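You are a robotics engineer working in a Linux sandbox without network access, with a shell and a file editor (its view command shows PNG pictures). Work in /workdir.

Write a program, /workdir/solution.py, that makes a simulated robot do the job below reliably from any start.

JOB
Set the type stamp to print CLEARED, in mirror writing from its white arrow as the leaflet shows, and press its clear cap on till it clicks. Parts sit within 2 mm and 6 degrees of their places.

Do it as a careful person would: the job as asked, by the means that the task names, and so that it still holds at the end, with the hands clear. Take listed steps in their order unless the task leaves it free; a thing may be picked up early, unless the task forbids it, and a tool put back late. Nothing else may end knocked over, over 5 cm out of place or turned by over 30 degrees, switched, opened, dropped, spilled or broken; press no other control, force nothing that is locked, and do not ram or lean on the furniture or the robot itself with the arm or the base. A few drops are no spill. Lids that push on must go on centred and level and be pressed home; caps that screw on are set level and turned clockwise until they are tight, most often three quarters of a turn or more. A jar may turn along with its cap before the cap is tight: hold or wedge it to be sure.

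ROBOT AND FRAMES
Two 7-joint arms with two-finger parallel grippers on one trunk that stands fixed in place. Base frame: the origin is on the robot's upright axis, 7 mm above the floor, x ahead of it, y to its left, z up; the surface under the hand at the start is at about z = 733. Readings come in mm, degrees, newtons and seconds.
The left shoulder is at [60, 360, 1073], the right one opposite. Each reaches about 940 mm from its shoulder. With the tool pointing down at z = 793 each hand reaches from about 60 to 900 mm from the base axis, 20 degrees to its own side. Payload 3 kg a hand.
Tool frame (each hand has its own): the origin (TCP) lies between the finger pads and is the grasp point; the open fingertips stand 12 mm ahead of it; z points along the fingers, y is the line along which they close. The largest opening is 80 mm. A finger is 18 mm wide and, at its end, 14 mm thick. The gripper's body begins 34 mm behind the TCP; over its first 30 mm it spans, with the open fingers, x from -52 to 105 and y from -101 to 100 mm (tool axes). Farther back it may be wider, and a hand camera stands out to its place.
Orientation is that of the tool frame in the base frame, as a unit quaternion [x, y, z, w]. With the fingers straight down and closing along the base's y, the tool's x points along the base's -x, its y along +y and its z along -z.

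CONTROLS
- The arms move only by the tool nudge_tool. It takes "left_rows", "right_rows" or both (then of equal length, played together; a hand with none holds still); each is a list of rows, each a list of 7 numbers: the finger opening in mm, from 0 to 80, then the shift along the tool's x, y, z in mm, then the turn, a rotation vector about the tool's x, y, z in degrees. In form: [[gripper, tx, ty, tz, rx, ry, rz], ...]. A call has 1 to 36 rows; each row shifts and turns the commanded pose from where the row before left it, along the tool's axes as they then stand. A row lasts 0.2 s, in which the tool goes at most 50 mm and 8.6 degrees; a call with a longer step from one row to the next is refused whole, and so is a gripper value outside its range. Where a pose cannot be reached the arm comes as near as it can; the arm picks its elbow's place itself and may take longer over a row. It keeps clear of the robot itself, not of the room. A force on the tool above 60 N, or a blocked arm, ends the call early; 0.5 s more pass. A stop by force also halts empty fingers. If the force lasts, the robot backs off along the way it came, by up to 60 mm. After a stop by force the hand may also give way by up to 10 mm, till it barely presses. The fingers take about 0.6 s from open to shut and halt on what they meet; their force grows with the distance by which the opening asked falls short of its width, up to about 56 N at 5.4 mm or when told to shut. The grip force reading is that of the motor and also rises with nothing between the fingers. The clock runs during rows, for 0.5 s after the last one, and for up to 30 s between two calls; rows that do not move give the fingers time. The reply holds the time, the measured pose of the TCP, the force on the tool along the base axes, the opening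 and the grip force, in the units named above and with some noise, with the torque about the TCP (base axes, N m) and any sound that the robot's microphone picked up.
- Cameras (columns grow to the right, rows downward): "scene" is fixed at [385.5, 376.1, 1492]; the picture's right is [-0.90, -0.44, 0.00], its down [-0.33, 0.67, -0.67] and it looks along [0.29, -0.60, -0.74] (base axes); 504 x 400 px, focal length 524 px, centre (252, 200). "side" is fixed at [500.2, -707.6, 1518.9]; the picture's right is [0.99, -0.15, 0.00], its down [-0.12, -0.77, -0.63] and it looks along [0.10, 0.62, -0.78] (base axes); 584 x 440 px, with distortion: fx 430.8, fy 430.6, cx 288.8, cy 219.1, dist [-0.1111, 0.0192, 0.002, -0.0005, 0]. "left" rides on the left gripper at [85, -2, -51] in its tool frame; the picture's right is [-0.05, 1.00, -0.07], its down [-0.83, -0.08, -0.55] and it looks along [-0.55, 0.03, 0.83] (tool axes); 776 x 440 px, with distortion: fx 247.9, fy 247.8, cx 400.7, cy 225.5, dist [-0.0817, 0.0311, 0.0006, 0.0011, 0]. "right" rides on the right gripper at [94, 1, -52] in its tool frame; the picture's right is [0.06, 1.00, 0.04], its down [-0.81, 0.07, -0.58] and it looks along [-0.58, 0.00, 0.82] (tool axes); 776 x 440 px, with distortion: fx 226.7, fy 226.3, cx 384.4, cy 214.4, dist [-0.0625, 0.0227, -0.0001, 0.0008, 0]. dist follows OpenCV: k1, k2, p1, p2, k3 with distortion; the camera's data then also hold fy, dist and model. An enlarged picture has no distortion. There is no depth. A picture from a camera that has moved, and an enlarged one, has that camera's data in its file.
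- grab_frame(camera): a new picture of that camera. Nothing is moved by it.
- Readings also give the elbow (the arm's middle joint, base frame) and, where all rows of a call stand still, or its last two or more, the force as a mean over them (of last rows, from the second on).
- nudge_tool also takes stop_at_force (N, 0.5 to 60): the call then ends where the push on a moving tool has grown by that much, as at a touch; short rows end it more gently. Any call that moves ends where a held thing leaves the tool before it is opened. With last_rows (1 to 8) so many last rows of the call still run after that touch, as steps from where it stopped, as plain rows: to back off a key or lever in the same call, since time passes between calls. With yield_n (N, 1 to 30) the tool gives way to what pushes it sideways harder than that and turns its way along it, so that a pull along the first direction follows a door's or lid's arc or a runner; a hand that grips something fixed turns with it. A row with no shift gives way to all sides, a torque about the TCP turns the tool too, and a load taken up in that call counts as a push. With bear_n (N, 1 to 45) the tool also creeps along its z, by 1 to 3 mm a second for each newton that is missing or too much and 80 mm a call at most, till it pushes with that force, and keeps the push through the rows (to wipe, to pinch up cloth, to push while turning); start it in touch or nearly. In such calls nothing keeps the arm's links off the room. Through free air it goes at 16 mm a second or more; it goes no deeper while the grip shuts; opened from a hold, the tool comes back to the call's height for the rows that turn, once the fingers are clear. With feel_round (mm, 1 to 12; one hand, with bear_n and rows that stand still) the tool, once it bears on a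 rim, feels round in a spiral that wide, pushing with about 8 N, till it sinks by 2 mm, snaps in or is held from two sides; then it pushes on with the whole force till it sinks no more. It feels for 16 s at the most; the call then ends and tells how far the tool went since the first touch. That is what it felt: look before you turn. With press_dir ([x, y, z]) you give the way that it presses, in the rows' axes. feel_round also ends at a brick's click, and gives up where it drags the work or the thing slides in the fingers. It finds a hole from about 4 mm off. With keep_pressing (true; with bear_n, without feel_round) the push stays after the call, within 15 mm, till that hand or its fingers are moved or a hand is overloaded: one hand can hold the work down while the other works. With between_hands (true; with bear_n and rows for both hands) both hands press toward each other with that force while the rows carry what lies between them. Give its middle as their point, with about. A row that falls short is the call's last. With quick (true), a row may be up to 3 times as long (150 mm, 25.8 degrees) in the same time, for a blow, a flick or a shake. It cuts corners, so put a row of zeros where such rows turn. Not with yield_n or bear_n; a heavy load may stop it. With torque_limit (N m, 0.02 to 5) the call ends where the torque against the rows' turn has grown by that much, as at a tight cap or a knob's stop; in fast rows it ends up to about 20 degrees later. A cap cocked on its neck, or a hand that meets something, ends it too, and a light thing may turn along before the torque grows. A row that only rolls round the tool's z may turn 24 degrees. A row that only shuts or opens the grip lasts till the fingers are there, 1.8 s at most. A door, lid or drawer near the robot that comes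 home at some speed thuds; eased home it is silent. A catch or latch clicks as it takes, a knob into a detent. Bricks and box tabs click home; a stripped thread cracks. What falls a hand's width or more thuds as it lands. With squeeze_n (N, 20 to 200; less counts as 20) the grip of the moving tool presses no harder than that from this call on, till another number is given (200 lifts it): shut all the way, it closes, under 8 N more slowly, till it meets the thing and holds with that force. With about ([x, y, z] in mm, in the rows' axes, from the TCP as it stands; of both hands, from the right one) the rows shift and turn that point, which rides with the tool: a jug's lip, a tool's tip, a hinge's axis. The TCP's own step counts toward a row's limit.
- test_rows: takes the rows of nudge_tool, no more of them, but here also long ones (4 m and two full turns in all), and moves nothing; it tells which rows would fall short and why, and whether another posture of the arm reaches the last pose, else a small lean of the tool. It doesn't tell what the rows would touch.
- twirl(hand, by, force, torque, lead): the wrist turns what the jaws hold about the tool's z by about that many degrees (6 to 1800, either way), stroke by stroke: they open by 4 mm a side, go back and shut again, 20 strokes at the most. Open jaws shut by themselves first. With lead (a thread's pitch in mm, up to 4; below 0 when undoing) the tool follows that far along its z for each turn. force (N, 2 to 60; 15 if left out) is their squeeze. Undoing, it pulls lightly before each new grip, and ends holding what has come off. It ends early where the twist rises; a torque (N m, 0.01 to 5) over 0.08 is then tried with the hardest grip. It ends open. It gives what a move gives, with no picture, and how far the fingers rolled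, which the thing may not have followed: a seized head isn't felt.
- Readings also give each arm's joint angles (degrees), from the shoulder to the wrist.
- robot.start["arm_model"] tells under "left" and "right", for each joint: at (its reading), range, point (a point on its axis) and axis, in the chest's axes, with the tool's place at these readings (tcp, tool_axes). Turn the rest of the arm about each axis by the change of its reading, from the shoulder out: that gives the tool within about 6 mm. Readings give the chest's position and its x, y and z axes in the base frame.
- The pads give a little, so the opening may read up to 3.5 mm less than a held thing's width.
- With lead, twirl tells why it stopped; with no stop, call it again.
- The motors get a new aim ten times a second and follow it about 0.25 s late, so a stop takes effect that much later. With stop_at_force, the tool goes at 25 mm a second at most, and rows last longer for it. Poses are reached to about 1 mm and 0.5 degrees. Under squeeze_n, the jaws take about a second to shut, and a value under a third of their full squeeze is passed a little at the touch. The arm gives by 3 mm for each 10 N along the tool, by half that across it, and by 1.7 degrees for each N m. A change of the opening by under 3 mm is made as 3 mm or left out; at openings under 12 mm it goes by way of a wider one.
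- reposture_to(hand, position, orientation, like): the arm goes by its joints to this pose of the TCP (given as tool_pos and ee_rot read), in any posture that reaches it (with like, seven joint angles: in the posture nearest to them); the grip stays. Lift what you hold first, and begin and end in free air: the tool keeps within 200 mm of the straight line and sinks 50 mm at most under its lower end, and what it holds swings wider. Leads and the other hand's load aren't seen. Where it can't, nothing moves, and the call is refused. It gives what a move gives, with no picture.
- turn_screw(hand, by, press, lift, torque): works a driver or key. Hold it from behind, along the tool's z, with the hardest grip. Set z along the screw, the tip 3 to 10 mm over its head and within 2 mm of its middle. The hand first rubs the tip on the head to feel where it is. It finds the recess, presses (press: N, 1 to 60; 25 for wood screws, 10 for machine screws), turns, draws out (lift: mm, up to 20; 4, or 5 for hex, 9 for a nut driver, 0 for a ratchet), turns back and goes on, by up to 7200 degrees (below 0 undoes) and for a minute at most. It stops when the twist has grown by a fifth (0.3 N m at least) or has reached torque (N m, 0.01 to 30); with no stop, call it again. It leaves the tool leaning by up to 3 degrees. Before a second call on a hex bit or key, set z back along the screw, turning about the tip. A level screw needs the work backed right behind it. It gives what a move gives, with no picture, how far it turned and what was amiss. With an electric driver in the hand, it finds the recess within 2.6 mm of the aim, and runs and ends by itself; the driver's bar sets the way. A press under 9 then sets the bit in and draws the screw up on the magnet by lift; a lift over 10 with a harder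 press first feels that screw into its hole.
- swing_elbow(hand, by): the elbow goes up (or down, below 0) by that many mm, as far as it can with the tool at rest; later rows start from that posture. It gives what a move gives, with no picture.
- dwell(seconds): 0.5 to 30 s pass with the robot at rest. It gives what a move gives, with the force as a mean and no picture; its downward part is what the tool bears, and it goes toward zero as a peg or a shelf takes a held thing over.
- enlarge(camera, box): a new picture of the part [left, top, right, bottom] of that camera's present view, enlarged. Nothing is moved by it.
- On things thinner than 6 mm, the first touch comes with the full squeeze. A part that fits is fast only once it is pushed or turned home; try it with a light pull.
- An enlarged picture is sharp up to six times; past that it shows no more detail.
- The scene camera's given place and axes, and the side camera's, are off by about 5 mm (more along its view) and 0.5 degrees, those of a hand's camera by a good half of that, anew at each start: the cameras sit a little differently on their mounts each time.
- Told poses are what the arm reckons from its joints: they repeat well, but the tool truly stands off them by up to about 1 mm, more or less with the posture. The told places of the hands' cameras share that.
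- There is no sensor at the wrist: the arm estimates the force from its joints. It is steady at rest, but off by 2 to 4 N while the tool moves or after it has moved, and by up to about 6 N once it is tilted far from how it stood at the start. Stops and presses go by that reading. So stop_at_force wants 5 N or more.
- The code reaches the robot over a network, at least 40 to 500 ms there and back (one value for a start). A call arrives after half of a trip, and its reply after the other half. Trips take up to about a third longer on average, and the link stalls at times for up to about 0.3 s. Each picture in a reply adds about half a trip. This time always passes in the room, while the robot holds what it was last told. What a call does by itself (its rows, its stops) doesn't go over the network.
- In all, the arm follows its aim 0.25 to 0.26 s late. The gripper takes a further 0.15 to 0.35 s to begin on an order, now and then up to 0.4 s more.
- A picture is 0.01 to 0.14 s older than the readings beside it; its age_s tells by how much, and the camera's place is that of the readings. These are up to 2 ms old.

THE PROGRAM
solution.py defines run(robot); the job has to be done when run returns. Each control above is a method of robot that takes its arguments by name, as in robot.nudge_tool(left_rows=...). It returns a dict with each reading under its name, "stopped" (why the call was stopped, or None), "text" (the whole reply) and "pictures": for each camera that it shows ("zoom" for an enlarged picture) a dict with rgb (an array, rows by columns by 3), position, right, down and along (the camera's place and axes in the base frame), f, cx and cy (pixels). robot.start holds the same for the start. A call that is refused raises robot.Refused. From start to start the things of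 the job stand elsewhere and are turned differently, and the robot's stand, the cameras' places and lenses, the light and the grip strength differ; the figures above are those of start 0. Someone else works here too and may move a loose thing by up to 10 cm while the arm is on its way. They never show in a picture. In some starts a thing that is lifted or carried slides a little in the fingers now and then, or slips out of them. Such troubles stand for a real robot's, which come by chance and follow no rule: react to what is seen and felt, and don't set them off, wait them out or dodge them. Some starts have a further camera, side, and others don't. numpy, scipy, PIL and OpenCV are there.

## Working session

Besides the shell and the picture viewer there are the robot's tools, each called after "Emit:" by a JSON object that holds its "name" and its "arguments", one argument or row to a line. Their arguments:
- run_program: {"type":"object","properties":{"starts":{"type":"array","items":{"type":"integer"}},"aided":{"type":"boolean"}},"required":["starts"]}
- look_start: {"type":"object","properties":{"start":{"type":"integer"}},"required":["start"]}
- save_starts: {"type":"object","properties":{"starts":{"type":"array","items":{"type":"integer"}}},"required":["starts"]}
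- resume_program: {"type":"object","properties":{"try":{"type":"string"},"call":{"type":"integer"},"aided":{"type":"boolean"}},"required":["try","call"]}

Start 0 reads:
t: 0.0
left_tool_pos: [406.6, 59.5, 1082.0]
left_ee_rot: [-0.002, 1.0, 0.0, 0.0]
left_ft_force: [0.0, 0.0, 0.0]
left_torque: [0.0, 0.0, 0.0]
left_opening: 79.9
left_finger_force: 0.0
left_joint angles: [31.9, -15.9, 8.5, 134.1, 2.6, 61.7, 39.0]
left_elbow: [47.0, 354.1, 1399.0]
right_tool_pos: [480.6, -295.8, 1030.6]
right_ee_rot: [0.001, 1.0, 0.0, -0.001]
right_ft_force: [0.0, 0.0, 0.0]
right_torque: [0.0, 0.0, 0.0]
right_opening: 79.9
right_finger_force: 0.2
right_joint angles: [3.9, -18.3, 4.6, 144.5, 1.8, 53.8, 7.3]
right_elbow: [38.0, -355.1, 1399.2]
chest position: [-0.0, 0.1, 1073.0]
chest axes: [[1.0, 0.0, 0.0], [0.0, 1.0, 0.0], [0.0, 0.0, 1.0]]
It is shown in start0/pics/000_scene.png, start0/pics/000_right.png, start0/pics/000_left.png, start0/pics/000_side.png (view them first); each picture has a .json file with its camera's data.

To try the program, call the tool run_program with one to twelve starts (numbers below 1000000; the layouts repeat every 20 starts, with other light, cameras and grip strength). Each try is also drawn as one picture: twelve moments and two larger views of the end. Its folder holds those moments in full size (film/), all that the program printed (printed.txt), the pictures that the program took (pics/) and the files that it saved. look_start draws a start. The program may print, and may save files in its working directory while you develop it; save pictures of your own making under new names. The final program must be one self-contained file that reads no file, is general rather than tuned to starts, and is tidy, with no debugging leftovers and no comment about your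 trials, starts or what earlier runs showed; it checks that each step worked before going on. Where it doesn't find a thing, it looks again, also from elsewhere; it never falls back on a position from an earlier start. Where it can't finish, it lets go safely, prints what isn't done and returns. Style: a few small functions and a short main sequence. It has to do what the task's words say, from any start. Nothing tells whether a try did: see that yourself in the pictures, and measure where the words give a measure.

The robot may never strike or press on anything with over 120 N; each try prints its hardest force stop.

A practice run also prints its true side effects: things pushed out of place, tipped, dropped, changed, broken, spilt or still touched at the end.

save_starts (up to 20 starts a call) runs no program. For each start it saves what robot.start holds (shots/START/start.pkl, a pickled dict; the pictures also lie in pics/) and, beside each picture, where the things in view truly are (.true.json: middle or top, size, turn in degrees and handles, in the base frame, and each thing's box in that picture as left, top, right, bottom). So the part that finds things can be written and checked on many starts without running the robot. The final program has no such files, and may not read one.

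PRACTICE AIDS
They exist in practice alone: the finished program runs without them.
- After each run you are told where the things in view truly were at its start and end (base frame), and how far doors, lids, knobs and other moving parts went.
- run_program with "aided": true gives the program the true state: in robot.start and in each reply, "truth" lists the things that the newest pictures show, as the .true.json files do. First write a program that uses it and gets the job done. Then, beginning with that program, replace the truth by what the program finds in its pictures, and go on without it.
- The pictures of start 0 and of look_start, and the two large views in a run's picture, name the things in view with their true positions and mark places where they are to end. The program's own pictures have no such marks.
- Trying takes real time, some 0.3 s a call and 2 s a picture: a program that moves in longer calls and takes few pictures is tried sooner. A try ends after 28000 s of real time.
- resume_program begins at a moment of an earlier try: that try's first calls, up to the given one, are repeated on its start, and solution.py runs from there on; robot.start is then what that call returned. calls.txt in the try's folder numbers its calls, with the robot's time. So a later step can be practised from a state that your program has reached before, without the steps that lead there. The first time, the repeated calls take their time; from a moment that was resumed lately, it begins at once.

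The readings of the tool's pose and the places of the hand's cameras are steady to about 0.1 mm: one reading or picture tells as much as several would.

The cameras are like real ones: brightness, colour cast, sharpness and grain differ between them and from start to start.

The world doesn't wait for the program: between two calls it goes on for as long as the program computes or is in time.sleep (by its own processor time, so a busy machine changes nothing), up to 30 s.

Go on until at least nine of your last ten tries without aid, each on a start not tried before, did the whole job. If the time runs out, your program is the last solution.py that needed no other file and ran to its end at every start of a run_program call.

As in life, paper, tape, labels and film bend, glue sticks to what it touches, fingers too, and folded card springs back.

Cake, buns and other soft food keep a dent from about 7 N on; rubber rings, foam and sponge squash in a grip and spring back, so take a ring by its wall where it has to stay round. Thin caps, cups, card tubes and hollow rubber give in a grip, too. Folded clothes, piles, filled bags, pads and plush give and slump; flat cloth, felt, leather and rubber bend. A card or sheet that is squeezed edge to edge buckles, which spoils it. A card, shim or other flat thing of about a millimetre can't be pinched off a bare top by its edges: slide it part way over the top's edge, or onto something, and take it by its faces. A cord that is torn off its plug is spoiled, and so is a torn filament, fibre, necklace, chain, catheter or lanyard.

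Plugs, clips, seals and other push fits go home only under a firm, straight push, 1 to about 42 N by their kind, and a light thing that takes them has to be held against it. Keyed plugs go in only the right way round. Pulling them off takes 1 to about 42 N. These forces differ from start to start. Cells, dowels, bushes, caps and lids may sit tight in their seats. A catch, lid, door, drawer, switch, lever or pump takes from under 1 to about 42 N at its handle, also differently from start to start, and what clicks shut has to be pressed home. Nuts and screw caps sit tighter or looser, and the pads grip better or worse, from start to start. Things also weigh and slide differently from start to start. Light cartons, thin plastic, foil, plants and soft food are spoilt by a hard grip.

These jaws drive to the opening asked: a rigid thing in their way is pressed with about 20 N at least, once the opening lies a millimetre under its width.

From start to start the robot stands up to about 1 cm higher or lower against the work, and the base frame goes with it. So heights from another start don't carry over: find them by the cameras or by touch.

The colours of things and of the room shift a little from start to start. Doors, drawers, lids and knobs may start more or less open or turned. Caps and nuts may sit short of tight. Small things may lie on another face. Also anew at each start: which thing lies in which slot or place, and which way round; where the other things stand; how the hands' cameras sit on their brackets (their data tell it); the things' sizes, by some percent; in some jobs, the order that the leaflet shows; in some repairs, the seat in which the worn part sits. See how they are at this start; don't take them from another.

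```bash
cd /workdir; ls -laR . | head -50; cat start0/pics/*.json; nproc; free -g
```

```text
.:
total 16
drwxr-xr-x  4 agent agent 4096 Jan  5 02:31 .
drwxr-xr-x 22 root  root  4096 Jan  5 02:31 ..
drwxr-xr-x  2 agent agent 4096 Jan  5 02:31 pics
drwxr-xr-x  3 agent agent 4096 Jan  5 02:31 start0

./pics:
total 8
drwxr-xr-x 2 agent agent 4096 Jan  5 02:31 .
drwxr-xr-x 4 agent agent 4096 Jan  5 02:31 ..

./start0:
total 12
drwxr-xr-x 3 agent agent 4096 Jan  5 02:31 .
drwxr-xr-x 4 agent agent 4096 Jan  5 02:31 ..
drwxr-xr-x 2 agent agent 4096 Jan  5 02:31 pics

./start0/pics:
total 1508
drwxr-xr-x 2 agent agent   4096 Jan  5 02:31 .
drwxr-xr-x 3 agent agent   4096 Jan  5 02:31 ..
-rw-r--r-- 1 agent agent    273 Jan  1  1970 000_left.json
-rw-r--r-- 1 agent agent 362948 Jan  1  1970 000_left.png
-rw-r--r-- 1 agent agent    273 Jan  1  1970 000_right.json
-rw-r--r-- 1 agent agent 418904 Jan  1  1970 000_right.png
-rw-r--r-- 1 agent agent    197 Jan  1  1970 000_scene.json
-rw-r--r-- 1 agent agent 328544 Jan  1  1970 000_scene.png
-rw-r--r-- 1 agent agent    273 Jan  1  1970 000_side.json
-rw-r--r-- 1 agent agent 401197 Jan  1  1970 000_side.png
{"position": [321.0, 57.7, 1133.0], "right": [0.0503, 0.9966, 0.0663], "down": [0.8307, -0.0786, 0.5513], "along": [0.5545, 0.0272, -0.8317], "f": 247.9, "cx": 400.7, "cy": 225.5, "fy": 247.8, "dist": [-0.0817, 0.0311, 0.0006, 0.0011, 0], "model": "radial", "age_s": 0.022}{"position": [386.9, -293.4, 1083.5], "right": [-0.0545, 0.9978, -0.0383], "down": [0.816, 0.0667, 0.5742], "along": [0.5755, 0.0, -0.8178], "f": 226.7, "cx": 384.4, "cy": 214.4, "fy": 226.3, "dist": [-0.0625, 0.0227, -0.0001, 0.0008, 0], "model": "radial", "age_s": 0.035}{"position": [385.5, 376.1, 1492.0], "right": [-0.8987, -0.4385, 0.0], "down": [-0.3256, 0.6674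, -0.6698], "along": [0.2937, -0.6019, -0.7426], "f": 524.5, "cx": 252.0, "cy": 200.0, "age_s": 0.072}{"position": [500.2, -707.6, 1518.9], "right": [0.988, -0.1547, 0.0], "down": [-0.1205, -0.7698, -0.6268], "along": [0.097, 0.6193, -0.7792], "f": 430.8, "cx": 288.8, "cy": 219.1, "fy": 430.6, "dist": [-0.1111, 0.0192, 0.002, -0.0005, 0], "model": "radial", "age_s": 0.108}2
               total        used        free      shared  buff/cache   available
Mem:               3           0           3           0           0           3
Swap:              0           0           0
```

View /workdir/start0/pics/000_scene.png

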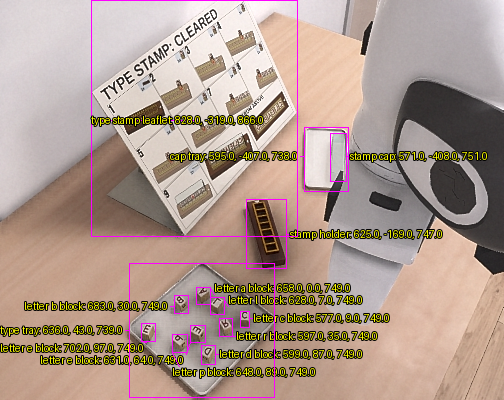

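View /workdir/start0/pics/000_right.png

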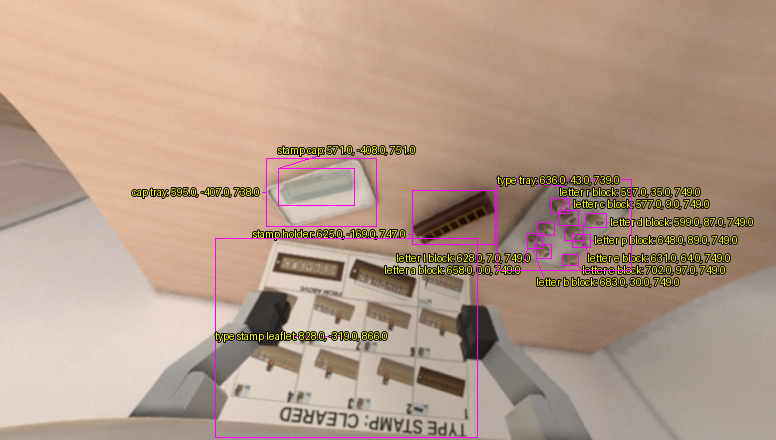

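View /workdir/start0/pics/000_left.png

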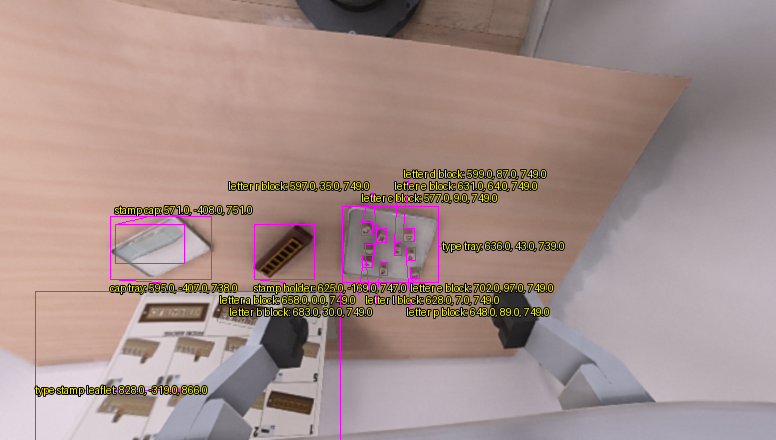

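View /workdir/start0/pics/000_side.png

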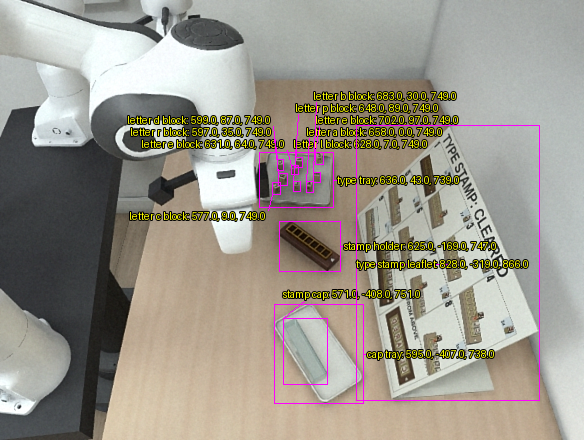

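Emit:
{"name": "save_starts", "arguments": {
  "starts": [0,1,2,3,4,5,6,7,8,9,10,11,12,13,14,15,16,17,18,19]
}}

```text
shots/0: start.pkl, pics/000_scene.true.json, pics/000_right.true.json, pics/000_left.true.json, pics/000_side.true.json
shots/1: start.pkl, pics/000_scene.true.json, pics/000_right.true.json, pics/000_left.true.json, pics/000_side.true.json
shots/2: start.pkl, pics/000_scene.true.json, pics/000_right.true.json, pics/000_left.true.json, pics/000_side.true.json
shots/3: start.pkl, pics/000_scene.true.json, pics/000_right.true.json, pics/000_left.true.json, pics/000_side.true.json
shots/4: start.pkl, pics/000_scene.true.json, pics/000_right.true.json, pics/000_left.true.json, pics/000_side.true.json
shots/5: start.pkl, pics/000_scene.true.json, pics/000_right.true.json, pics/000_left.true.json, pics/000_side.true.json
shots/6: start.pkl, pics/000_scene.true.json, pics/000_right.true.json, pics/000_left.true.json, pics/000_side.true.json
shots/7: start.pkl, pics/000_scene.true.json, pics/000_right.true.json, pics/000_left.true.json, pics/000_side.true.json
shots/8: start.pkl, pics/000_scene.true.json, pics/000_right.true.json, pics/000_left.true.json, pics/000_side.true.json
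shots/9: start.pkl, pics/000_scene.true.json, pics/000_right.true.json, pics/000_left.true.json, pics/000_side.true.json
shots/10: start.pkl, pics/000_scene.true.json, pics/000_right.true.json, pics/000_left.true.json, pics/000_side.true.json
shots/11: start.pkl, pics/000_scene.true.json, pics/000_right.true.json, pics/000_left.true.json, pics/000_side.true.json
shots/12: start.pkl, pics/000_scene.true.json, pics/000_right.true.json, pics/000_left.true.json, pics/000_side.true.json
shots/13: start.pkl, pics/000_scene.true.json, pics/000_right.true.json, pics/000_left.true.json, pics/000_side.true.json
shots/14: start.pkl, pics/000_scene.true.json, pics/000_right.true.json, pics/000_left.true.json, pics/000_side.true.json
shots/15: start.pkl, pics/000_scene.true.json, pics/000_right.true.json, pics/000_left.true.json, pics/000_side.true.json
shots/16: start.pkl, pics/000_scene.true.json, pics/000_right.true.json, pics/000_left.true.json, pics/000_side.true.json
shots/17: start.pkl, pics/000_scene.true.json, pics/000_right.true.json, pics/000_left.true.json, pics/000_side.true.json
shots/18: start.pkl, pics/000_scene.true.json, pics/000_right.true.json, pics/000_left.true.json, pics/000_side.true.json
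shots/19: start.pkl, pics/000_scene.true.json, pics/000_right.true.json, pics/000_left.true.json, pics/000_side.true.json
```

```bash
cd /workdir; ls shots/0 shots/0/pics; cat shots/0/pics/000_scene.true.json; echo; python3 -c "
import pickle
s=pickle.load(open('shots/0/start.pkl','rb'))
for k,v in s.items():
    if k=='pictures':
        for c,p in v.items(): print(c,{a:(b.shape if a=='rgb' else b) for a,b in p.items()})
    else: print(k,v)
"; python3 -c "
import cv2,scipy,numpy,PIL,sys;print(cv2.__version__,scipy.__version__,numpy.__version__,PIL.__version__,sys.version)"; pip list 2>/dev/null; fc-list | head -30
```

```text
shots/0:
pics
start.pkl

shots/0/pics:
000_left.json
000_left.png
000_left.true.json
000_right.json
000_right.png
000_right.true.json
000_scene.json
000_scene.png
000_scene.true.json
000_side.json
000_side.png
000_side.true.json
{"time_s": 0.0, "things": [{"name": "stamp holder", "centre": [625.0, -169.0, 747.0], "size": [145.0, 42.0, 28.0], "yaw": -52.0, "tilt": 0, "foot_top_z": [733.0, 761.0], "box": [246, 199, 286, 268]}, {"name": "letter c block", "centre": [577.0, 9.0, 749.0], "size": [13.0, 17.0, 23.0], "yaw": 25.0, "tilt": 0, "foot_top_z": [737.0, 760.0], "box": [240, 311, 249, 327]}, {"name": "letter l block", "centre": [628.0, 7.0, 749.0], "size": [13.0, 17.0, 23.0], "yaw": -6.0, "tilt": 0, "foot_top_z": [737.0, 760.0], "box": [210, 297, 224, 314]}, {"name": "letter e block", "centre": [631.0, 64.0, 749.0], "size": [13.0, 17.0, 23.0], "yaw": -95.0, "tilt": 0, "foot_top_z": [737.0, 760.0], "box": [190, 325, 205, 342]}, {"name": "letter a block", "centre": [658.0, 0.0, 749.0], "size": [13.0, 17.0, 23.0], "yaw": -22.0, "tilt": 0, "foot_top_z": [737.0, 760.0], "box": [196, 287, 210, 304]}, {"name": "letter r block", "centre": [597.0, 35.0,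 749.0], "size": [13.0, 17.0, 23.0], "yaw": 57.0, "tilt": 0, "foot_top_z": [737.0, 760.0], "box": [219, 318, 232, 336]}, {"name": "letter e block", "centre": [702.0, 97.0, 749.0], "size": [13.0, 17.0, 23.0], "yaw": 8.0, "tilt": 0, "foot_top_z": [737.0, 760.0], "box": [141, 323, 155, 341]}, {"name": "letter d block", "centre": [599.0, 87.0, 749.0], "size": [13.0, 17.0, 23.0], "yaw": 178.0, "tilt": 0, "foot_top_z": [737.0, 760.0], "box": [201, 345, 215, 364]}, {"name": "stamp cap", "centre": [571.0, -408.0, 751.0], "size": [121.0, 28.0, 27.0], "yaw": -72.0, "tilt": 0, "foot_top_z": [737.0, 764.0], "box": [330, 133, 346, 181]}, {"name": "cap tray", "centre": [595.0, -407.0, 738.0], "size": [181.0, 90.0, 10.0], "yaw": -68.0, "tilt": 0, "foot_top_z": [733.0, 744.0], "box": [304, 127, 348, 191]}, {"name": "type stamp leaflet", "centre": [828.0, -319.0, 866.0], "size": [420.0, 193.0, 265.0], "yaw": -96.0, "tilt": 0, "foot_top_z": [733.0, 999.0], "box": [91, 0, 297, 236]}, {"name": "letter p block", "centre": [648.0, 89.0, 749.0], "size": [13.0, 17.0, 23.0], "yaw": -102.0, "tilt": 0, "foot_top_z": [737.0, 760.0], "box": [172, 334, 187, 352]}, {"name": "type tray", "centre": [636.0, 43.0, 739.0], "size": [171.0, 171.0, 12.0], "yaw": -105.0, "tilt": 0, "foot_top_z": [733.0, 745.0], "box": [129, 263, 274, 397]}, {"name": "letter b block", "centre": [683.0, 30.0, 749.0], "size": [13.0, 17.0, 23.0], "yaw": -108.0, "tilt": 0, "foot_top_z": [737.0, 760.0], "box": [174, 295, 188, 313]}]}
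stopped None
text t: 0.0
left_tool_pos: [406.6, 59.5, 1082.0]
left_ee_rot: [-0.002, 1.0, 0.0, 0.0]
left_ft_force: [0.0, 0.0, 0.0]
left_torque: [0.0, 0.0, 0.0]
left_opening: 79.9
left_finger_force: 0.0
left_joint angles: [31.9, -15.9, 8.5, 134.1, 2.6, 61.7, 39.0]
left_elbow: [47.0, 354.1, 1399.0]
right_tool_pos: [480.6, -295.8, 1030.6]
right_ee_rot: [0.001, 1.0, 0.0, -0.001]
right_ft_force: [0.0, 0.0, 0.0]
right_torque: [0.0, 0.0, 0.0]
right_opening: 79.9
right_finger_force: 0.2
right_joint angles: [3.9, -18.3, 4.6, 144.5, 1.8, 53.8, 7.3]
right_elbow: [38.0, -355.1, 1399.2]
chest position: [-0.0, 0.1, 1073.0]
chest axes: [[1.0, 0.0, 0.0], [0.0, 1.0, 0.0], [0.0, 0.0, 1.0]]
t 0.0
left_tool_pos [406.6, 59.5, 1082.0]
left_ee_rot [-0.002, 1.0, 0.0, 0.0]
left_ft_force [0.0, 0.0, 0.0]
left_torque [0.0, 0.0, 0.0]
left_opening 79.9
left_finger_force 0.0
left_joint angles [31.9, -15.9, 8.5, 134.1, 2.6, 61.7, 39.0]
left_elbow [47.0, 354.1, 1399.0]
right_tool_pos [480.6, -295.8, 1030.6]
right_ee_rot [0.001, 1.0, 0.0, -0.001]
right_ft_force [0.0, 0.0, 0.0]
right_torque [0.0, 0.0, 0.0]
right_opening 79.9
right_finger_force 0.2
right_joint angles [3.9, -18.3, 4.6, 144.5, 1.8, 53.8, 7.3]
right_elbow [38.0, -355.1, 1399.2]
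chest position [-0.0, 0.1, 1073.0]
chest axes [[1.0, 0.0, 0.0], [0.0, 1.0, 0.0], [0.0, 0.0, 1.0]]
scene {'position': array([ 385.5,  376.1, 1492. ]), 'right': array([-0.8987, -0.4385,  0.    ]), 'down': array([-0.3256,  0.6674, -0.6698]), 'along': array([ 0.2937, -0.6019, -0.7426]), 'f': 524.5, 'cx': 252.0, 'cy': 200.0, 'age_s': 0.072, 'rgb': (400, 504, 3)}
right {'position': array([ 386.9, -293.4, 1083.5]), 'right': array([-0.0545,  0.9978, -0.0383]), 'down': array([0.816 , 0.0667, 0.5742]), 'along': array([ 0.5755,  0.    , -0.8178]), 'f': 226.7, 'cx': 384.4, 'cy': 214.4, 'fy': 226.3, 'dist': array([-0.0625,  0.0227, -0.0001,  0.0008,  0.    ]), 'model': 'radial', 'age_s': 0.035, 'rgb': (440, 776, 3)}
left {'position': array([ 321. ,   57.7, 1133. ]), 'right': array([0.0503, 0.9966, 0.0663]), 'down': array([ 0.8307, -0.0786,  0.5513]), 'along': array([ 0.5545,  0.0272, -0.8317]), 'f': 247.9, 'cx': 400.7, 'cy': 225.5, 'fy': 247.8, 'dist': array([-0.0817,  0.0311,  0.0006,  0.0011,  0.    ]), 'model': 'radial', 'age_s': 0.022, 'rgb': (440, 776, 3)}
side {'position': array([ 500.2, -707.6, 1518.9]), 'right': array([ 0.988 , -0.1547,  0.    ]), 'down': array([-0.1205, -0.7698, -0.6268]), 'along': array([ 0.097 ,  0.6193, -0.7792]), 'f': 430.8, 'cx': 288.8, 'cy': 219.1, 'fy': 430.6, 'dist': array([-0.1111,  0.0192,  0.002 , -0.0005,  0.    ]), 'model': 'radial', 'age_s': 0.108, 'rgb': (440, 584, 3)}
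arm_model {'left': {'at': [31.92, -15.9, 8.47, 134.15, 2.65, 61.66, 39.02], 'range': [[-164.0, 164.0], [-99.0, 99.0], [-164.0, 164.0], [6.0, 174.0], [-164.0, 164.0], [-33.0, 179.0], [-209.0, 119.0]], 'point': [[60.0, 360.0, 0.0], [60.0, 360.0, 0.0], [-13.5, 405.8, 303.9], [46.7, 354.0, 326.3], [338.1, 114.7, 216.2], [338.1, 114.7, 216.2], [406.6, 59.6, 109.2]], 'axis': [[0.0, 0.0, -1.0], [0.5287, 0.8488, 0.0], [0.2326, -0.1448, -0.9617], [0.6431, 0.7647, 0.0404], [-0.6855, 0.5514, 0.4754], [0.6267, 0.7793, -0.0003], [0.0007, -0.0002, 1.0]], 'slides': [False, False, False, False, False, False, False], 'tcp': [406.5, 59.6, 9.2], 'tool_axes': [[-1.0, -0.0038, 0.0007], [-0.0038, 1.0, 0.0002], [-0.0007, 0.0002, -1.0]]}, 'right': {'at': [3.92, -18.29, 4.63, 144.55, 1.85, 53.81, 7.31], 'range': [[-164.0, 164.0], [-99.0, 99.0], [-164.0, 164.0], [6.0, 174.0], [-164.0, 164.0], [-33.0, 179.0], [-209.0, 119.0]], 'point': [[60.0, -360.0, 0.0], [60.0, -360.0, 0.0], [-39.0, -366.8, 300.0], [38.5, -354.8, 325.8], [393.6, -307.0, 165.0], [393.6, -307.0, 165.0], [480.7, -295.9, 57.8]], 'axis': [[0.0, 0.0, 1.0], [-0.0684, 0.9977, 0.0], [-0.3131, -0.0215, 0.9495], [-0.1447, 0.9892, -0.0253], [0.7995, 0.1018, -0.592], [-0.1258, 0.9921, 0.0007], [-0.002, 0.0004, -1.0]], 'slides': [False, False, False, False, False, False, False], 'tcp': [480.5, -295.8, -42.2], 'tool_axes': [[-1.0, 0.0015, 0.002], [0.0015, 1.0, 0.0004], [-0.002, 0.0004, -1.0]]}}
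4.12.0 1.16.1 2.3.5 12.3.0 3.13.15 (main, Aug  5 2026, 12:25:43) [GCC 15.3.0]bash: fc-list: command not found
```

```bash
cd /workdir; cat > tab.py <<'E'
import json,pickle,glob
for s in range(20):
    T={}
    st=pickle.load(open(f'shots/{s}/start.pkl','rb'))
    print('==',s,list(st['pictures']),st['left_tool_pos'],st['right_tool_pos'],st['left_ee_rot'],st['right_ee_rot'])
    for f in glob.glob(f'shots/{s}/pics/*.true.json'):
        for t in json.load(open(f))['things']:
            T[(t['name'],tuple(t['centre']))]=t
    L=[]
    for k,t in sorted(T.items()):
        if 'letter ' in t['name']: L.append(f"{t['name'][7]}{[int(x) for x in t['centre'][:2]]}{int(t['yaw'])}/{t['tilt']}"); sz=t['size'],t['foot_top_z']
        else: print('  ',t['name'],t['centre'],t['size'],t['yaw'],t['tilt'],t['foot_top_z'])
    print('  ',sz,' '.join(L))
E
python3 tab.py
python3 -c "
from PIL import Image
W=Image.new('RGB',(504*4,400*3))
for i in range(12):
    W.paste(Image.open(f'shots/{i}/pics/000_scene.png'),(504*(i%4),400*(i//4)))
W.save('pics/m.png')
"
```

```text
== 0 ['scene', 'right', 'left', 'side'] [406.6, 59.5, 1082.0] [480.6, -295.8, 1030.6] [-0.002, 1.0, 0.0, 0.0] [0.001, 1.0, 0.0, -0.001]
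   cap tray [595.0, -407.0, 738.0] [181.0, 90.0, 10.0] -68.0 0 [733.0, 744.0]
   stamp cap [571.0, -408.0, 751.0] [121.0, 28.0, 27.0] -72.0 0 [737.0, 764.0]
   stamp holder [625.0, -169.0, 747.0] [145.0, 42.0, 28.0] -52.0 0 [733.0, 761.0]
   type stamp leaflet [828.0, -319.0, 866.0] [420.0, 193.0, 265.0] -96.0 0 [733.0, 999.0]
   type tray [636.0, 43.0, 739.0] [171.0, 171.0, 12.0] -105.0 0 [733.0, 745.0]
   ([13.0, 17.0, 23.0], [737.0, 760.0]) a[658, 0]-22/0 b[683, 30]-108/0 c[577, 9]25/0 d[599, 87]178/0 e[631, 64]-95/0 e[702, 97]8/0 l[628, 7]-6/0 p[648, 89]-102/0 r[597, 35]57/0
== 1 ['scene', 'right', 'left', 'side'] [502.3, 273.1, 1021.0] [659.0, -154.4, 1016.8] [0.0, 1.0, 0.0, 0.0] [0.0, 1.0, 0.0, 0.0]
   cap tray [609.0, -191.0, 746.0] [170.0, 84.0, 10.0] -83.0 0 [741.0, 751.0]
   stamp cap [616.0, -181.0, 758.0] [123.0, 28.0, 28.0] 87.0 0 [745.0, 772.0]
   stamp holder [612.0, -21.0, 755.0] [147.0, 43.0, 28.0] 53.0 0 [741.0, 769.0]
   type stamp leaflet [868.0, -70.0, 873.0] [420.0, 193.0, 265.0] -99.0 0 [741.0, 1006.0]
   type tray [603.0, 192.0, 746.0] [181.0, 181.0, 11.0] -85.0 0 [741.0, 752.0]
   ([14.0, 17.0, 23.0], [745.0, 768.0]) a[604, 149]143/0 b[654, 196]-88/0 c[657, 158]143/0 d[525, 223]-39/0 e[557, 198]99/0 e[640, 246]99/0 l[615, 184]-43/0 p[599, 242]-82/0 r[564, 127]38/0
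== 2 ['scene', 'right', 'left', 'side'] [627.3, 260.6, 1071.9] [505.9, -120.8, 1005.6] [0.001, 1.0, 0.001, -0.001] [0.0, 1.0, 0.0, 0.0]
   cap tray [755.0, -225.0, 746.0] [173.0, 92.0, 12.0] -87.0 0 [741.0, 752.0]
   stamp cap [752.0, -234.0, 759.0] [121.0, 28.0, 27.0] -99.0 0 [745.0, 772.0]
   stamp holder [717.0, -43.0, 755.0] [145.0, 42.0, 28.0] 19.0 0 [741.0, 768.0]
   type stamp leaflet [940.0, 113.0, 873.0] [420.0, 193.0, 265.0] -85.0 0 [741.0, 1006.0]
   type tray [672.0, 189.0, 746.0] [161.0, 161.0, 10.0] -89.0 0 [741.0, 751.0]
   ([13.0, 17.0, 23.0], [745.0, 768.0]) a[625, 244]-166/0 b[717, 190]-92/0 c[632, 167]122/0 d[651, 197]-58/0 e[614, 210]152/0 e[716, 256]36/0 l[712, 156]-110/0 p[671, 234]-86/0 r[676, 158]-89/0
== 3 ['scene', 'right', 'left', 'side'] [660.9, 200.5, 997.2] [460.3, -243.5, 1078.0] [0.002, 1.0, 0.0, 0.0] [0.001, 1.0, 0.0, 0.0]
   cap tray [645.0, -309.0, 751.0] [179.0, 89.0, 11.0] -88.0 0 [746.0, 757.0]
   stamp cap [634.0, -317.0, 764.0] [123.0, 28.0, 28.0] 83.0 0 [750.0, 778.0]
   stamp holder [690.0, -55.0, 760.0] [147.0, 43.0, 28.0] 157.0 0 [746.0, 774.0]
   type stamp leaflet [941.0, 30.0, 879.0] [420.0, 193.0, 265.0] -103.0 0 [746.0, 1011.0]
   type tray [745.0, 155.0, 752.0] [160.0, 160.0, 12.0] -114.0 0 [746.0, 758.0]
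   ([14.0, 17.0, 23.0], [750.0, 774.0]) a[781, 81]-45/0 b[787, 137]-117/0 c[718, 180]-176/0 d[701, 131]38/0 e[736, 221]-34/0 e[806, 190]-35/0 l[743, 119]69/0 p[764, 197]-111/0 r[739, 152]105/0
== 4 ['scene', 'right', 'left', 'side'] [543.3, 378.6, 1075.0] [536.0, -95.8, 1075.6] [0.0, 1.0, 0.0, 0.0] [0.0, 1.0, 0.0, -0.001]
   cap tray [771.0, -166.0, 746.0] [182.0, 91.0, 11.0] -73.0 0 [741.0, 752.0]
   stamp cap [772.0, -176.0, 760.0] [131.0, 30.0, 29.0] 100.0 0 [745.0, 774.0]
   stamp holder [750.0, 66.0, 756.0] [157.0, 45.0, 30.0] 79.0 0 [741.0, 771.0]
   type tray [651.0, 266.0, 747.0] [162.0, 162.0, 11.0] -59.0 0 [741.0, 752.0]
   ([14.0, 19.0, 25.0], [745.0, 770.0]) a[620, 212]-61/0 b[690, 290]-62/0 c[666, 265]60/0 d[629, 244]162/0 e[608, 275]-171/0 e[664, 216]-127/0 l[704, 254]80/0 p[627, 305]-56/0 r[663, 305]148/0
== 5 ['scene', 'right', 'left', 'side'] [652.0, 198.4, 980.0] [554.3, -249.2, 1009.7] [0.0, 1.0, 0.0, 0.0] [0.0, 1.0, 0.0, 0.0]
   cap tray [685.0, -323.0, 738.0] [164.0, 87.0, 10.0] -127.0 0 [733.0, 743.0]
   stamp cap [700.0, -319.0, 751.0] [128.0, 29.0, 29.0] -130.0 0 [737.0, 766.0]
   stamp holder [681.0, -110.0, 748.0] [154.0, 45.0, 29.0] 165.0 0 [733.0, 762.0]
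   type stamp leaflet [931.0, -133.0, 866.0] [420.0, 193.0, 265.0] -91.0 0 [733.0, 998.0]
   type tray [703.0, 104.0, 738.0] [161.0, 161.0, 10.0] -105.0 0 [733.0, 743.0]
   ([14.0, 18.0, 24.0], [737.0, 761.0]) a[698, 47]-161/0 b[747, 92]-108/0 c[638, 122]146/0 d[691, 88]28/0 e[677, 136]80/0 e[739, 32]-16/0 l[757, 127]-131/0 p[714, 148]-102/0 r[633, 90]74/0
== 6 ['scene', 'right', 'left', 'side'] [559.8, 137.8, 1076.7] [583.5, -227.1, 1082.6] [0.0, 1.0, 0.0, 0.0] [0.0, 1.0, 0.0, 0.0]
   cap tray [593.0, -339.0, 739.0] [160.0, 93.0, 11.0] -93.0 0 [734.0, 745.0]
   stamp cap [608.0, -332.0, 753.0] [134.0, 31.0, 30.0] 91.0 0 [738.0, 768.0]
   stamp holder [628.0, -147.0, 749.0] [160.0, 46.0, 31.0] -15.0 0 [734.0, 764.0]
   type stamp leaflet [828.0, -184.0, 866.0] [420.0, 193.0, 265.0] -99.0 0 [734.0, 999.0]
   type tray [599.0, 117.0, 740.0] [181.0, 181.0, 12.0] -99.0 0 [734.0, 745.0]
   ([15.0, 19.0, 25.0], [738.0, 763.0]) a[535, 162]24/0 b[650, 109]-102/0 c[568, 61]-11/0 d[606, 100]-179/0 e[527, 61]83/0 e[630, 67]83/0 l[642, 160]-48/0 p[608, 167]-96/0 r[532, 120]49/0
== 7 ['scene', 'right', 'left', 'side'] [589.1, 301.9, 1066.1] [611.5, -182.1, 1039.0] [0.0, 1.0, 0.0, 0.0] [0.0, 1.0, 0.0, 0.0]
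   cap tray [739.0, -194.0, 745.0] [162.0, 86.0, 11.0] -61.0 0 [739.0, 750.0]
   stamp cap [747.0, -191.0, 757.0] [127.0, 29.0, 28.0] 115.0 0 [743.0, 772.0]
   stamp holder [683.0, -17.0, 754.0] [151.0, 44.0, 29.0] 43.0 0 [739.0, 768.0]
   type tray [636.0, 182.0, 745.0] [172.0, 172.0, 11.0] -77.0 0 [739.0, 750.0]
   ([14.0, 18.0, 24.0], [743.0, 767.0]) a[644, 143]-53/0 b[683, 193]-80/0 c[586, 197]-41/0 d[666, 231]-124/0 e[579, 141]124/0 e[633, 200]112/0 l[566, 232]91/0 p[625, 230]-74/0 r[700, 159]6/0
== 8 ['scene', 'right', 'left', 'side'] [570.7, 259.1, 1041.9] [608.1, -163.6, 1015.2] [0.001, 1.0, 0.0, 0.001] [0.002, 1.0, 0.0, 0.001]
   cap tray [679.0, -141.0, 743.0] [178.0, 87.0, 11.0] -80.0 0 [738.0, 748.0]
   stamp cap [663.0, -137.0, 756.0] [130.0, 30.0, 29.0] -89.0 0 [742.0, 771.0]
   stamp holder [636.0, -2.0, 752.0] [155.0, 45.0, 30.0] -179.0 0 [738.0, 767.0]
   type stamp leaflet [892.0, 114.0, 870.0] [420.0, 193.0, 265.0] -85.0 0 [738.0, 1003.0]
   type tray [657.0, 212.0, 744.0] [158.0, 158.0, 12.0] -80.0 0 [738.0, 749.0]
   ([14.0, 18.0, 25.0], [742.0, 767.0]) a[657, 150]-44/0 b[701, 219]-83/0 c[589, 214]19/0 d[708, 254]-99/0 e[610, 263]-13/0 e[687, 178]166/0 l[615, 172]-129/0 p[650, 255]-77/0 r[634, 212]-97/0
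== 9 ['scene', 'right', 'left', 'side'] [633.1, 278.5, 1009.7] [565.0, -146.8, 1020.8] [0.0, 1.0, 0.0, 0.0] [0.0, 1.0, 0.0, 0.0]
   cap tray [809.0, -237.0, 737.0] [164.0, 90.0, 10.0] -63.0 0 [732.0, 742.0]
   stamp cap [809.0, -237.0, 750.0] [128.0, 29.0, 29.0] -46.0 0 [736.0, 765.0]
   stamp holder [717.0, -36.0, 747.0] [154.0, 44.0, 29.0] -170.0 0 [732.0, 761.0]
   type stamp leaflet [927.0, 61.0, 865.0] [420.0, 193.0, 265.0] -80.0 0 [732.0, 997.0]
   type tray [644.0, 198.0, 737.0] [159.0, 159.0, 10.0] -76.0 0 [732.0, 742.0]
   ([14.0, 18.0, 24.0], [736.0, 760.0]) a[601, 128]-174/0 b[688, 209]-79/0 c[635, 206]-81/0 d[637, 149]125/0 e[574, 220]-172/0 e[672, 239]169/0 l[688, 166]135/0 p[633, 242]-73/0 r[606, 167]55/0
== 10 ['scene', 'right', 'left', 'side'] [447.0, 292.9, 1088.6] [638.0, -253.2, 1085.5] [0.0, 1.0, 0.0, 0.001] [0.0, 1.0, 0.0, 0.0]
   cap tray [768.0, -172.0, 746.0] [175.0, 88.0, 11.0] -62.0 0 [740.0, 751.0]
   stamp cap [760.0, -162.0, 757.0] [119.0, 27.0, 27.0] -38.0 0 [744.0, 771.0]
   stamp holder [676.0, -13.0, 754.0] [143.0, 41.0, 27.0] -48.0 0 [740.0, 767.0]
   type stamp leaflet [934.0, -33.0, 873.0] [420.0, 193.0, 265.0] -74.0 0 [740.0, 1005.0]
   type tray [670.0, 170.0, 746.0] [179.0, 179.0, 12.0] -94.0 0 [740.0, 752.0]
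   ([13.0, 17.0, 23.0], [744.0, 767.0]) a[657, 125]74/0 b[721, 167]-97/0 c[696, 102]66/0 d[677, 160]124/0 e[629, 184]141/0 e[722, 203]17/0 l[624, 239]19/0 p[674, 221]-91/0 r[608, 115]-162/0
== 11 ['scene', 'right', 'left', 'side'] [507.5, 343.3, 1010.2] [582.5, -116.1, 1042.8] [0.0, 1.0, 0.0, 0.0] [0.0, 1.0, 0.0, 0.0]
   cap tray [579.0, -217.0, 739.0] [167.0, 90.0, 10.0] -124.0 0 [734.0, 744.0]
   stamp cap [564.0, -206.0, 752.0] [130.0, 30.0, 29.0] 55.0 0 [738.0, 767.0]
   stamp holder [615.0, 21.0, 749.0] [156.0, 45.0, 30.0] 165.0 0 [734.0, 764.0]
   type stamp leaflet [876.0, -11.0, 867.0] [420.0, 193.0, 265.0] -93.0 0 [734.0, 999.0]
   type tray [632.0, 196.0, 739.0] [170.0, 170.0, 11.0] -88.0 0 [734.0, 745.0]
   ([14.0, 18.0, 25.0], [738.0, 763.0]) a[636, 185]177/0 b[680, 198]-91/0 c[669, 161]-65/0 d[564, 228]158/0 e[585, 127]164/0 e[642, 147]30/0 l[669, 245]-141/0 p[631, 244]-85/0 r[596, 209]-31/0
== 12 ['scene', 'right', 'left', 'side'] [605.8, 342.6, 1072.2] [599.5, -106.1, 1050.7] [0.001, 1.0, 0.0, 0.0] [0.0, 1.0, 0.0, 0.0]
   cap tray [730.0, -151.0, 753.0] [180.0, 96.0, 11.0] -74.0 0 [747.0, 758.0]
   stamp cap [742.0, -140.0, 765.0] [122.0, 28.0, 27.0] -60.0 0 [751.0, 778.0]
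   stamp holder [660.0, 70.0, 761.0] [146.0, 42.0, 28.0] -57.0 0 [747.0, 775.0]
   type stamp leaflet [906.0, 155.0, 880.0] [420.0, 193.0, 265.0] -87.0 0 [747.0, 1012.0]
   type tray [637.0, 298.0, 753.0] [163.0, 163.0, 12.0] -105.0 0 [747.0, 759.0]
   ([13.0, 17.0, 23.0], [751.0, 774.0]) a[628, 244]69/0 b[681, 287]-108/0 c[568, 245]60/0 d[594, 350]41/0 e[590, 299]-146/0 e[649, 302]-13/0 l[659, 242]-10/0 p[648, 343]-102/0 r[705, 323]152/0
== 13 ['scene', 'right', 'left', 'side'] [563.0, 291.1, 1046.9] [639.1, -141.9, 1026.2] [0.001, 1.0, 0.0, 0.0] [0.001, 1.0, 0.0, 0.0]
   cap tray [566.0, -129.0, 744.0] [183.0, 89.0, 12.0] -88.0 0 [738.0, 750.0]
   stamp cap [555.0, -146.0, 758.0] [133.0, 30.0, 30.0] 105.0 0 [743.0, 772.0]
   stamp holder [566.0, 54.0, 754.0] [159.0, 46.0, 30.0] 146.0 0 [738.0, 769.0]
   type stamp leaflet [807.0, -6.0, 871.0] [420.0, 193.0, 265.0] -93.0 0 [738.0, 1004.0]
   type tray [603.0, 234.0, 744.0] [164.0, 164.0, 12.0] -100.0 0 [738.0, 750.0]
   ([15.0, 19.0, 25.0], [743.0, 768.0]) a[551, 249]-16/0 b[648, 226]-103/0 c[599, 248]145/0 d[669, 254]115/0 e[537, 194]-79/0 e[548, 306]-78/0 l[648, 192]13/0 p[610, 279]-97/0 r[603, 180]25/0
== 14 ['scene', 'right', 'left', 'side'] [571.4, 157.6, 1025.4] [544.7, -216.2, 1050.8] [-0.001, 1.0, 0.0, 0.001] [0.0, 1.0, 0.0, 0.0]
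   cap tray [674.0, -329.0, 741.0] [175.0, 90.0, 11.0] -103.0 0 [735.0, 746.0]
   stamp cap [655.0, -331.0, 753.0] [128.0, 29.0, 29.0] -106.0 0 [739.0, 768.0]
   stamp holder [615.0, -99.0, 749.0] [153.0, 44.0, 29.0] 156.0 0 [735.0, 764.0]
   type stamp leaflet [863.0, -36.0, 868.0] [420.0, 193.0, 265.0] -91.0 0 [735.0, 1000.0]
   type tray [623.0, 116.0, 741.0] [158.0, 158.0, 12.0] -95.0 0 [735.0, 747.0]
   ([14.0, 18.0, 24.0], [739.0, 764.0]) a[654, 52]67/0 b[667, 112]-98/0 c[666, 168]151/0 d[588, 129]-99/0 e[577, 57]44/0 e[601, 101]107/0 l[571, 171]2/0 p[627, 161]-92/0 r[625, 66]130/0
== 15 ['scene', 'right', 'left', 'side'] [514.0, 193.1, 983.8] [554.1, -296.3, 1022.6] [0.003, 1.0, 0.001, 0.0] [0.0, 1.0, 0.0, 0.0]
   cap tray [615.0, -280.0, 738.0] [177.0, 86.0, 12.0] -76.0 0 [732.0, 744.0]
   stamp cap [615.0, -280.0, 751.0] [134.0, 31.0, 30.0] -56.0 0 [736.0, 766.0]
   stamp holder [604.0, -51.0, 747.0] [160.0, 46.0, 31.0] -103.0 0 [732.0, 763.0]
   type stamp leaflet [851.0, -102.0, 865.0] [420.0, 193.0, 265.0] -88.0 0 [732.0, 997.0]
   type tray [623.0, 142.0, 738.0] [168.0, 168.0, 11.0] -74.0 0 [732.0, 743.0]
   ([15.0, 19.0, 26.0], [736.0, 762.0]) a[670, 197]-105/0 b[668, 154]-77/0 c[634, 139]48/0 d[641, 94]-36/0 e[550, 164]80/0 e[574, 85]-116/0 l[586, 126]-94/0 p[610, 187]-71/0 r[677, 120]8/0
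== 16 ['scene', 'right', 'left', 'side'] [595.8, 350.0, 1030.1] [554.9, -221.4, 1002.7] [0.0, 1.0, 0.0, 0.0] [-0.001, 1.0, 0.0, 0.001]
   cap tray [659.0, -306.0, 739.0] [160.0, 88.0, 11.0] -104.0 0 [734.0, 745.0]
   stamp cap [659.0, -306.0, 753.0] [136.0, 31.0, 30.0] 84.0 0 [738.0, 768.0]
   stamp holder [659.0, -49.0, 749.0] [162.0, 47.0, 31.0] -145.0 0 [734.0, 765.0]
   type stamp leaflet [884.0, -104.0, 866.0] [420.0, 193.0, 265.0] -104.0 0 [734.0, 999.0]
   type tray [733.0, 165.0, 739.0] [159.0, 159.0, 10.0] -106.0 0 [734.0, 744.0]
   ([15.0, 19.0, 26.0], [738.0, 763.0]) a[736, 156]116/0 b[776, 153]-109/0 c[769, 120]-26/0 d[671, 182]-46/0 e[680, 120]-23/0 e[798, 189]-147/0 l[705, 236]-48/0 p[745, 209]-103/0 r[735, 113]-158/0
== 17 ['scene', 'right', 'left', 'side'] [512.7, 243.8, 1062.3] [577.3, -186.8, 1089.9] [0.0, 1.0, 0.0, 0.001] [0.0, 1.0, 0.0, 0.0]
   cap tray [672.0, -220.0, 754.0] [160.0, 92.0, 11.0] -82.0 0 [748.0, 759.0]
   stamp cap [652.0, -221.0, 767.0] [127.0, 29.0, 28.0] 95.0 0 [752.0, 781.0]
   stamp holder [601.0, -17.0, 763.0] [152.0, 44.0, 29.0] 36.0 0 [748.0, 777.0]
   type tray [608.0, 218.0, 754.0] [183.0, 183.0, 11.0] -80.0 0 [748.0, 760.0]
   ([14.0, 18.0, 24.0], [753.0, 777.0]) a[574, 182]124/0 b[659, 227]-83/0 c[655, 259]-161/0 d[611, 197]102/0 e[598, 237]-88/0 e[650, 197]-88/0 l[566, 237]-93/0 p[599, 269]-77/0 r[540, 208]-91/0
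== 18 ['scene', 'right', 'left', 'side'] [577.7, 338.6, 990.7] [539.2, -168.9, 1018.0] [0.0, 1.0, 0.0, 0.0] [0.0, 1.0, 0.0, 0.0]
   cap tray [705.0, -165.0, 745.0] [182.0, 90.0, 11.0] -83.0 0 [739.0, 751.0]
   stamp cap [688.0, -183.0, 759.0] [137.0, 31.0, 31.0] -79.0 0 [743.0, 774.0]
   stamp holder [646.0, 60.0, 755.0] [164.0, 48.0, 31.0] -128.0 0 [739.0, 771.0]
   type stamp leaflet [870.0, 162.0, 872.0] [420.0, 193.0, 265.0] -74.0 0 [739.0, 1005.0]
   type tray [615.0, 227.0, 745.0] [166.0, 166.0, 11.0] -77.0 0 [739.0, 750.0]
   ([15.0, 19.0, 26.0], [743.0, 769.0]) a[659, 178]-104/0 b[660, 237]-80/0 c[662, 290]-18/0 d[631, 210]85/0 e[541, 277]37/0 e[569, 159]107/0 l[604, 184]179/0 p[604, 272]-74/0 r[563, 233]-107/0
== 19 ['scene', 'right', 'left', 'side'] [501.3, 221.4, 1079.7] [603.3, -285.6, 1050.0] [0.0, 1.0, 0.0, 0.0] [0.0, 1.0, 0.0, 0.0]
   cap tray [682.0, -284.0, 735.0] [163.0, 90.0, 10.0] -93.0 0 [730.0, 740.0]
   stamp cap [666.0, -290.0, 748.0] [127.0, 29.0, 28.0] 93.0 0 [734.0, 762.0]
   stamp holder [677.0, -40.0, 745.0] [152.0, 44.0, 29.0] -62.0 0 [730.0, 759.0]
   type tray [677.0, 158.0, 735.0] [180.0, 180.0, 10.0] -80.0 0 [730.0, 740.0]
   ([14.0, 18.0, 24.0], [734.0, 758.0]) a[683, 124]167/0 b[727, 167]-83/0 c[629, 160]-10/0 d[732, 213]-140/0 e[608, 220]-6/0 e[688, 176]-104/0 l[630, 104]18/0 p[668, 208]-77/0 r[745, 141]111/0
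```

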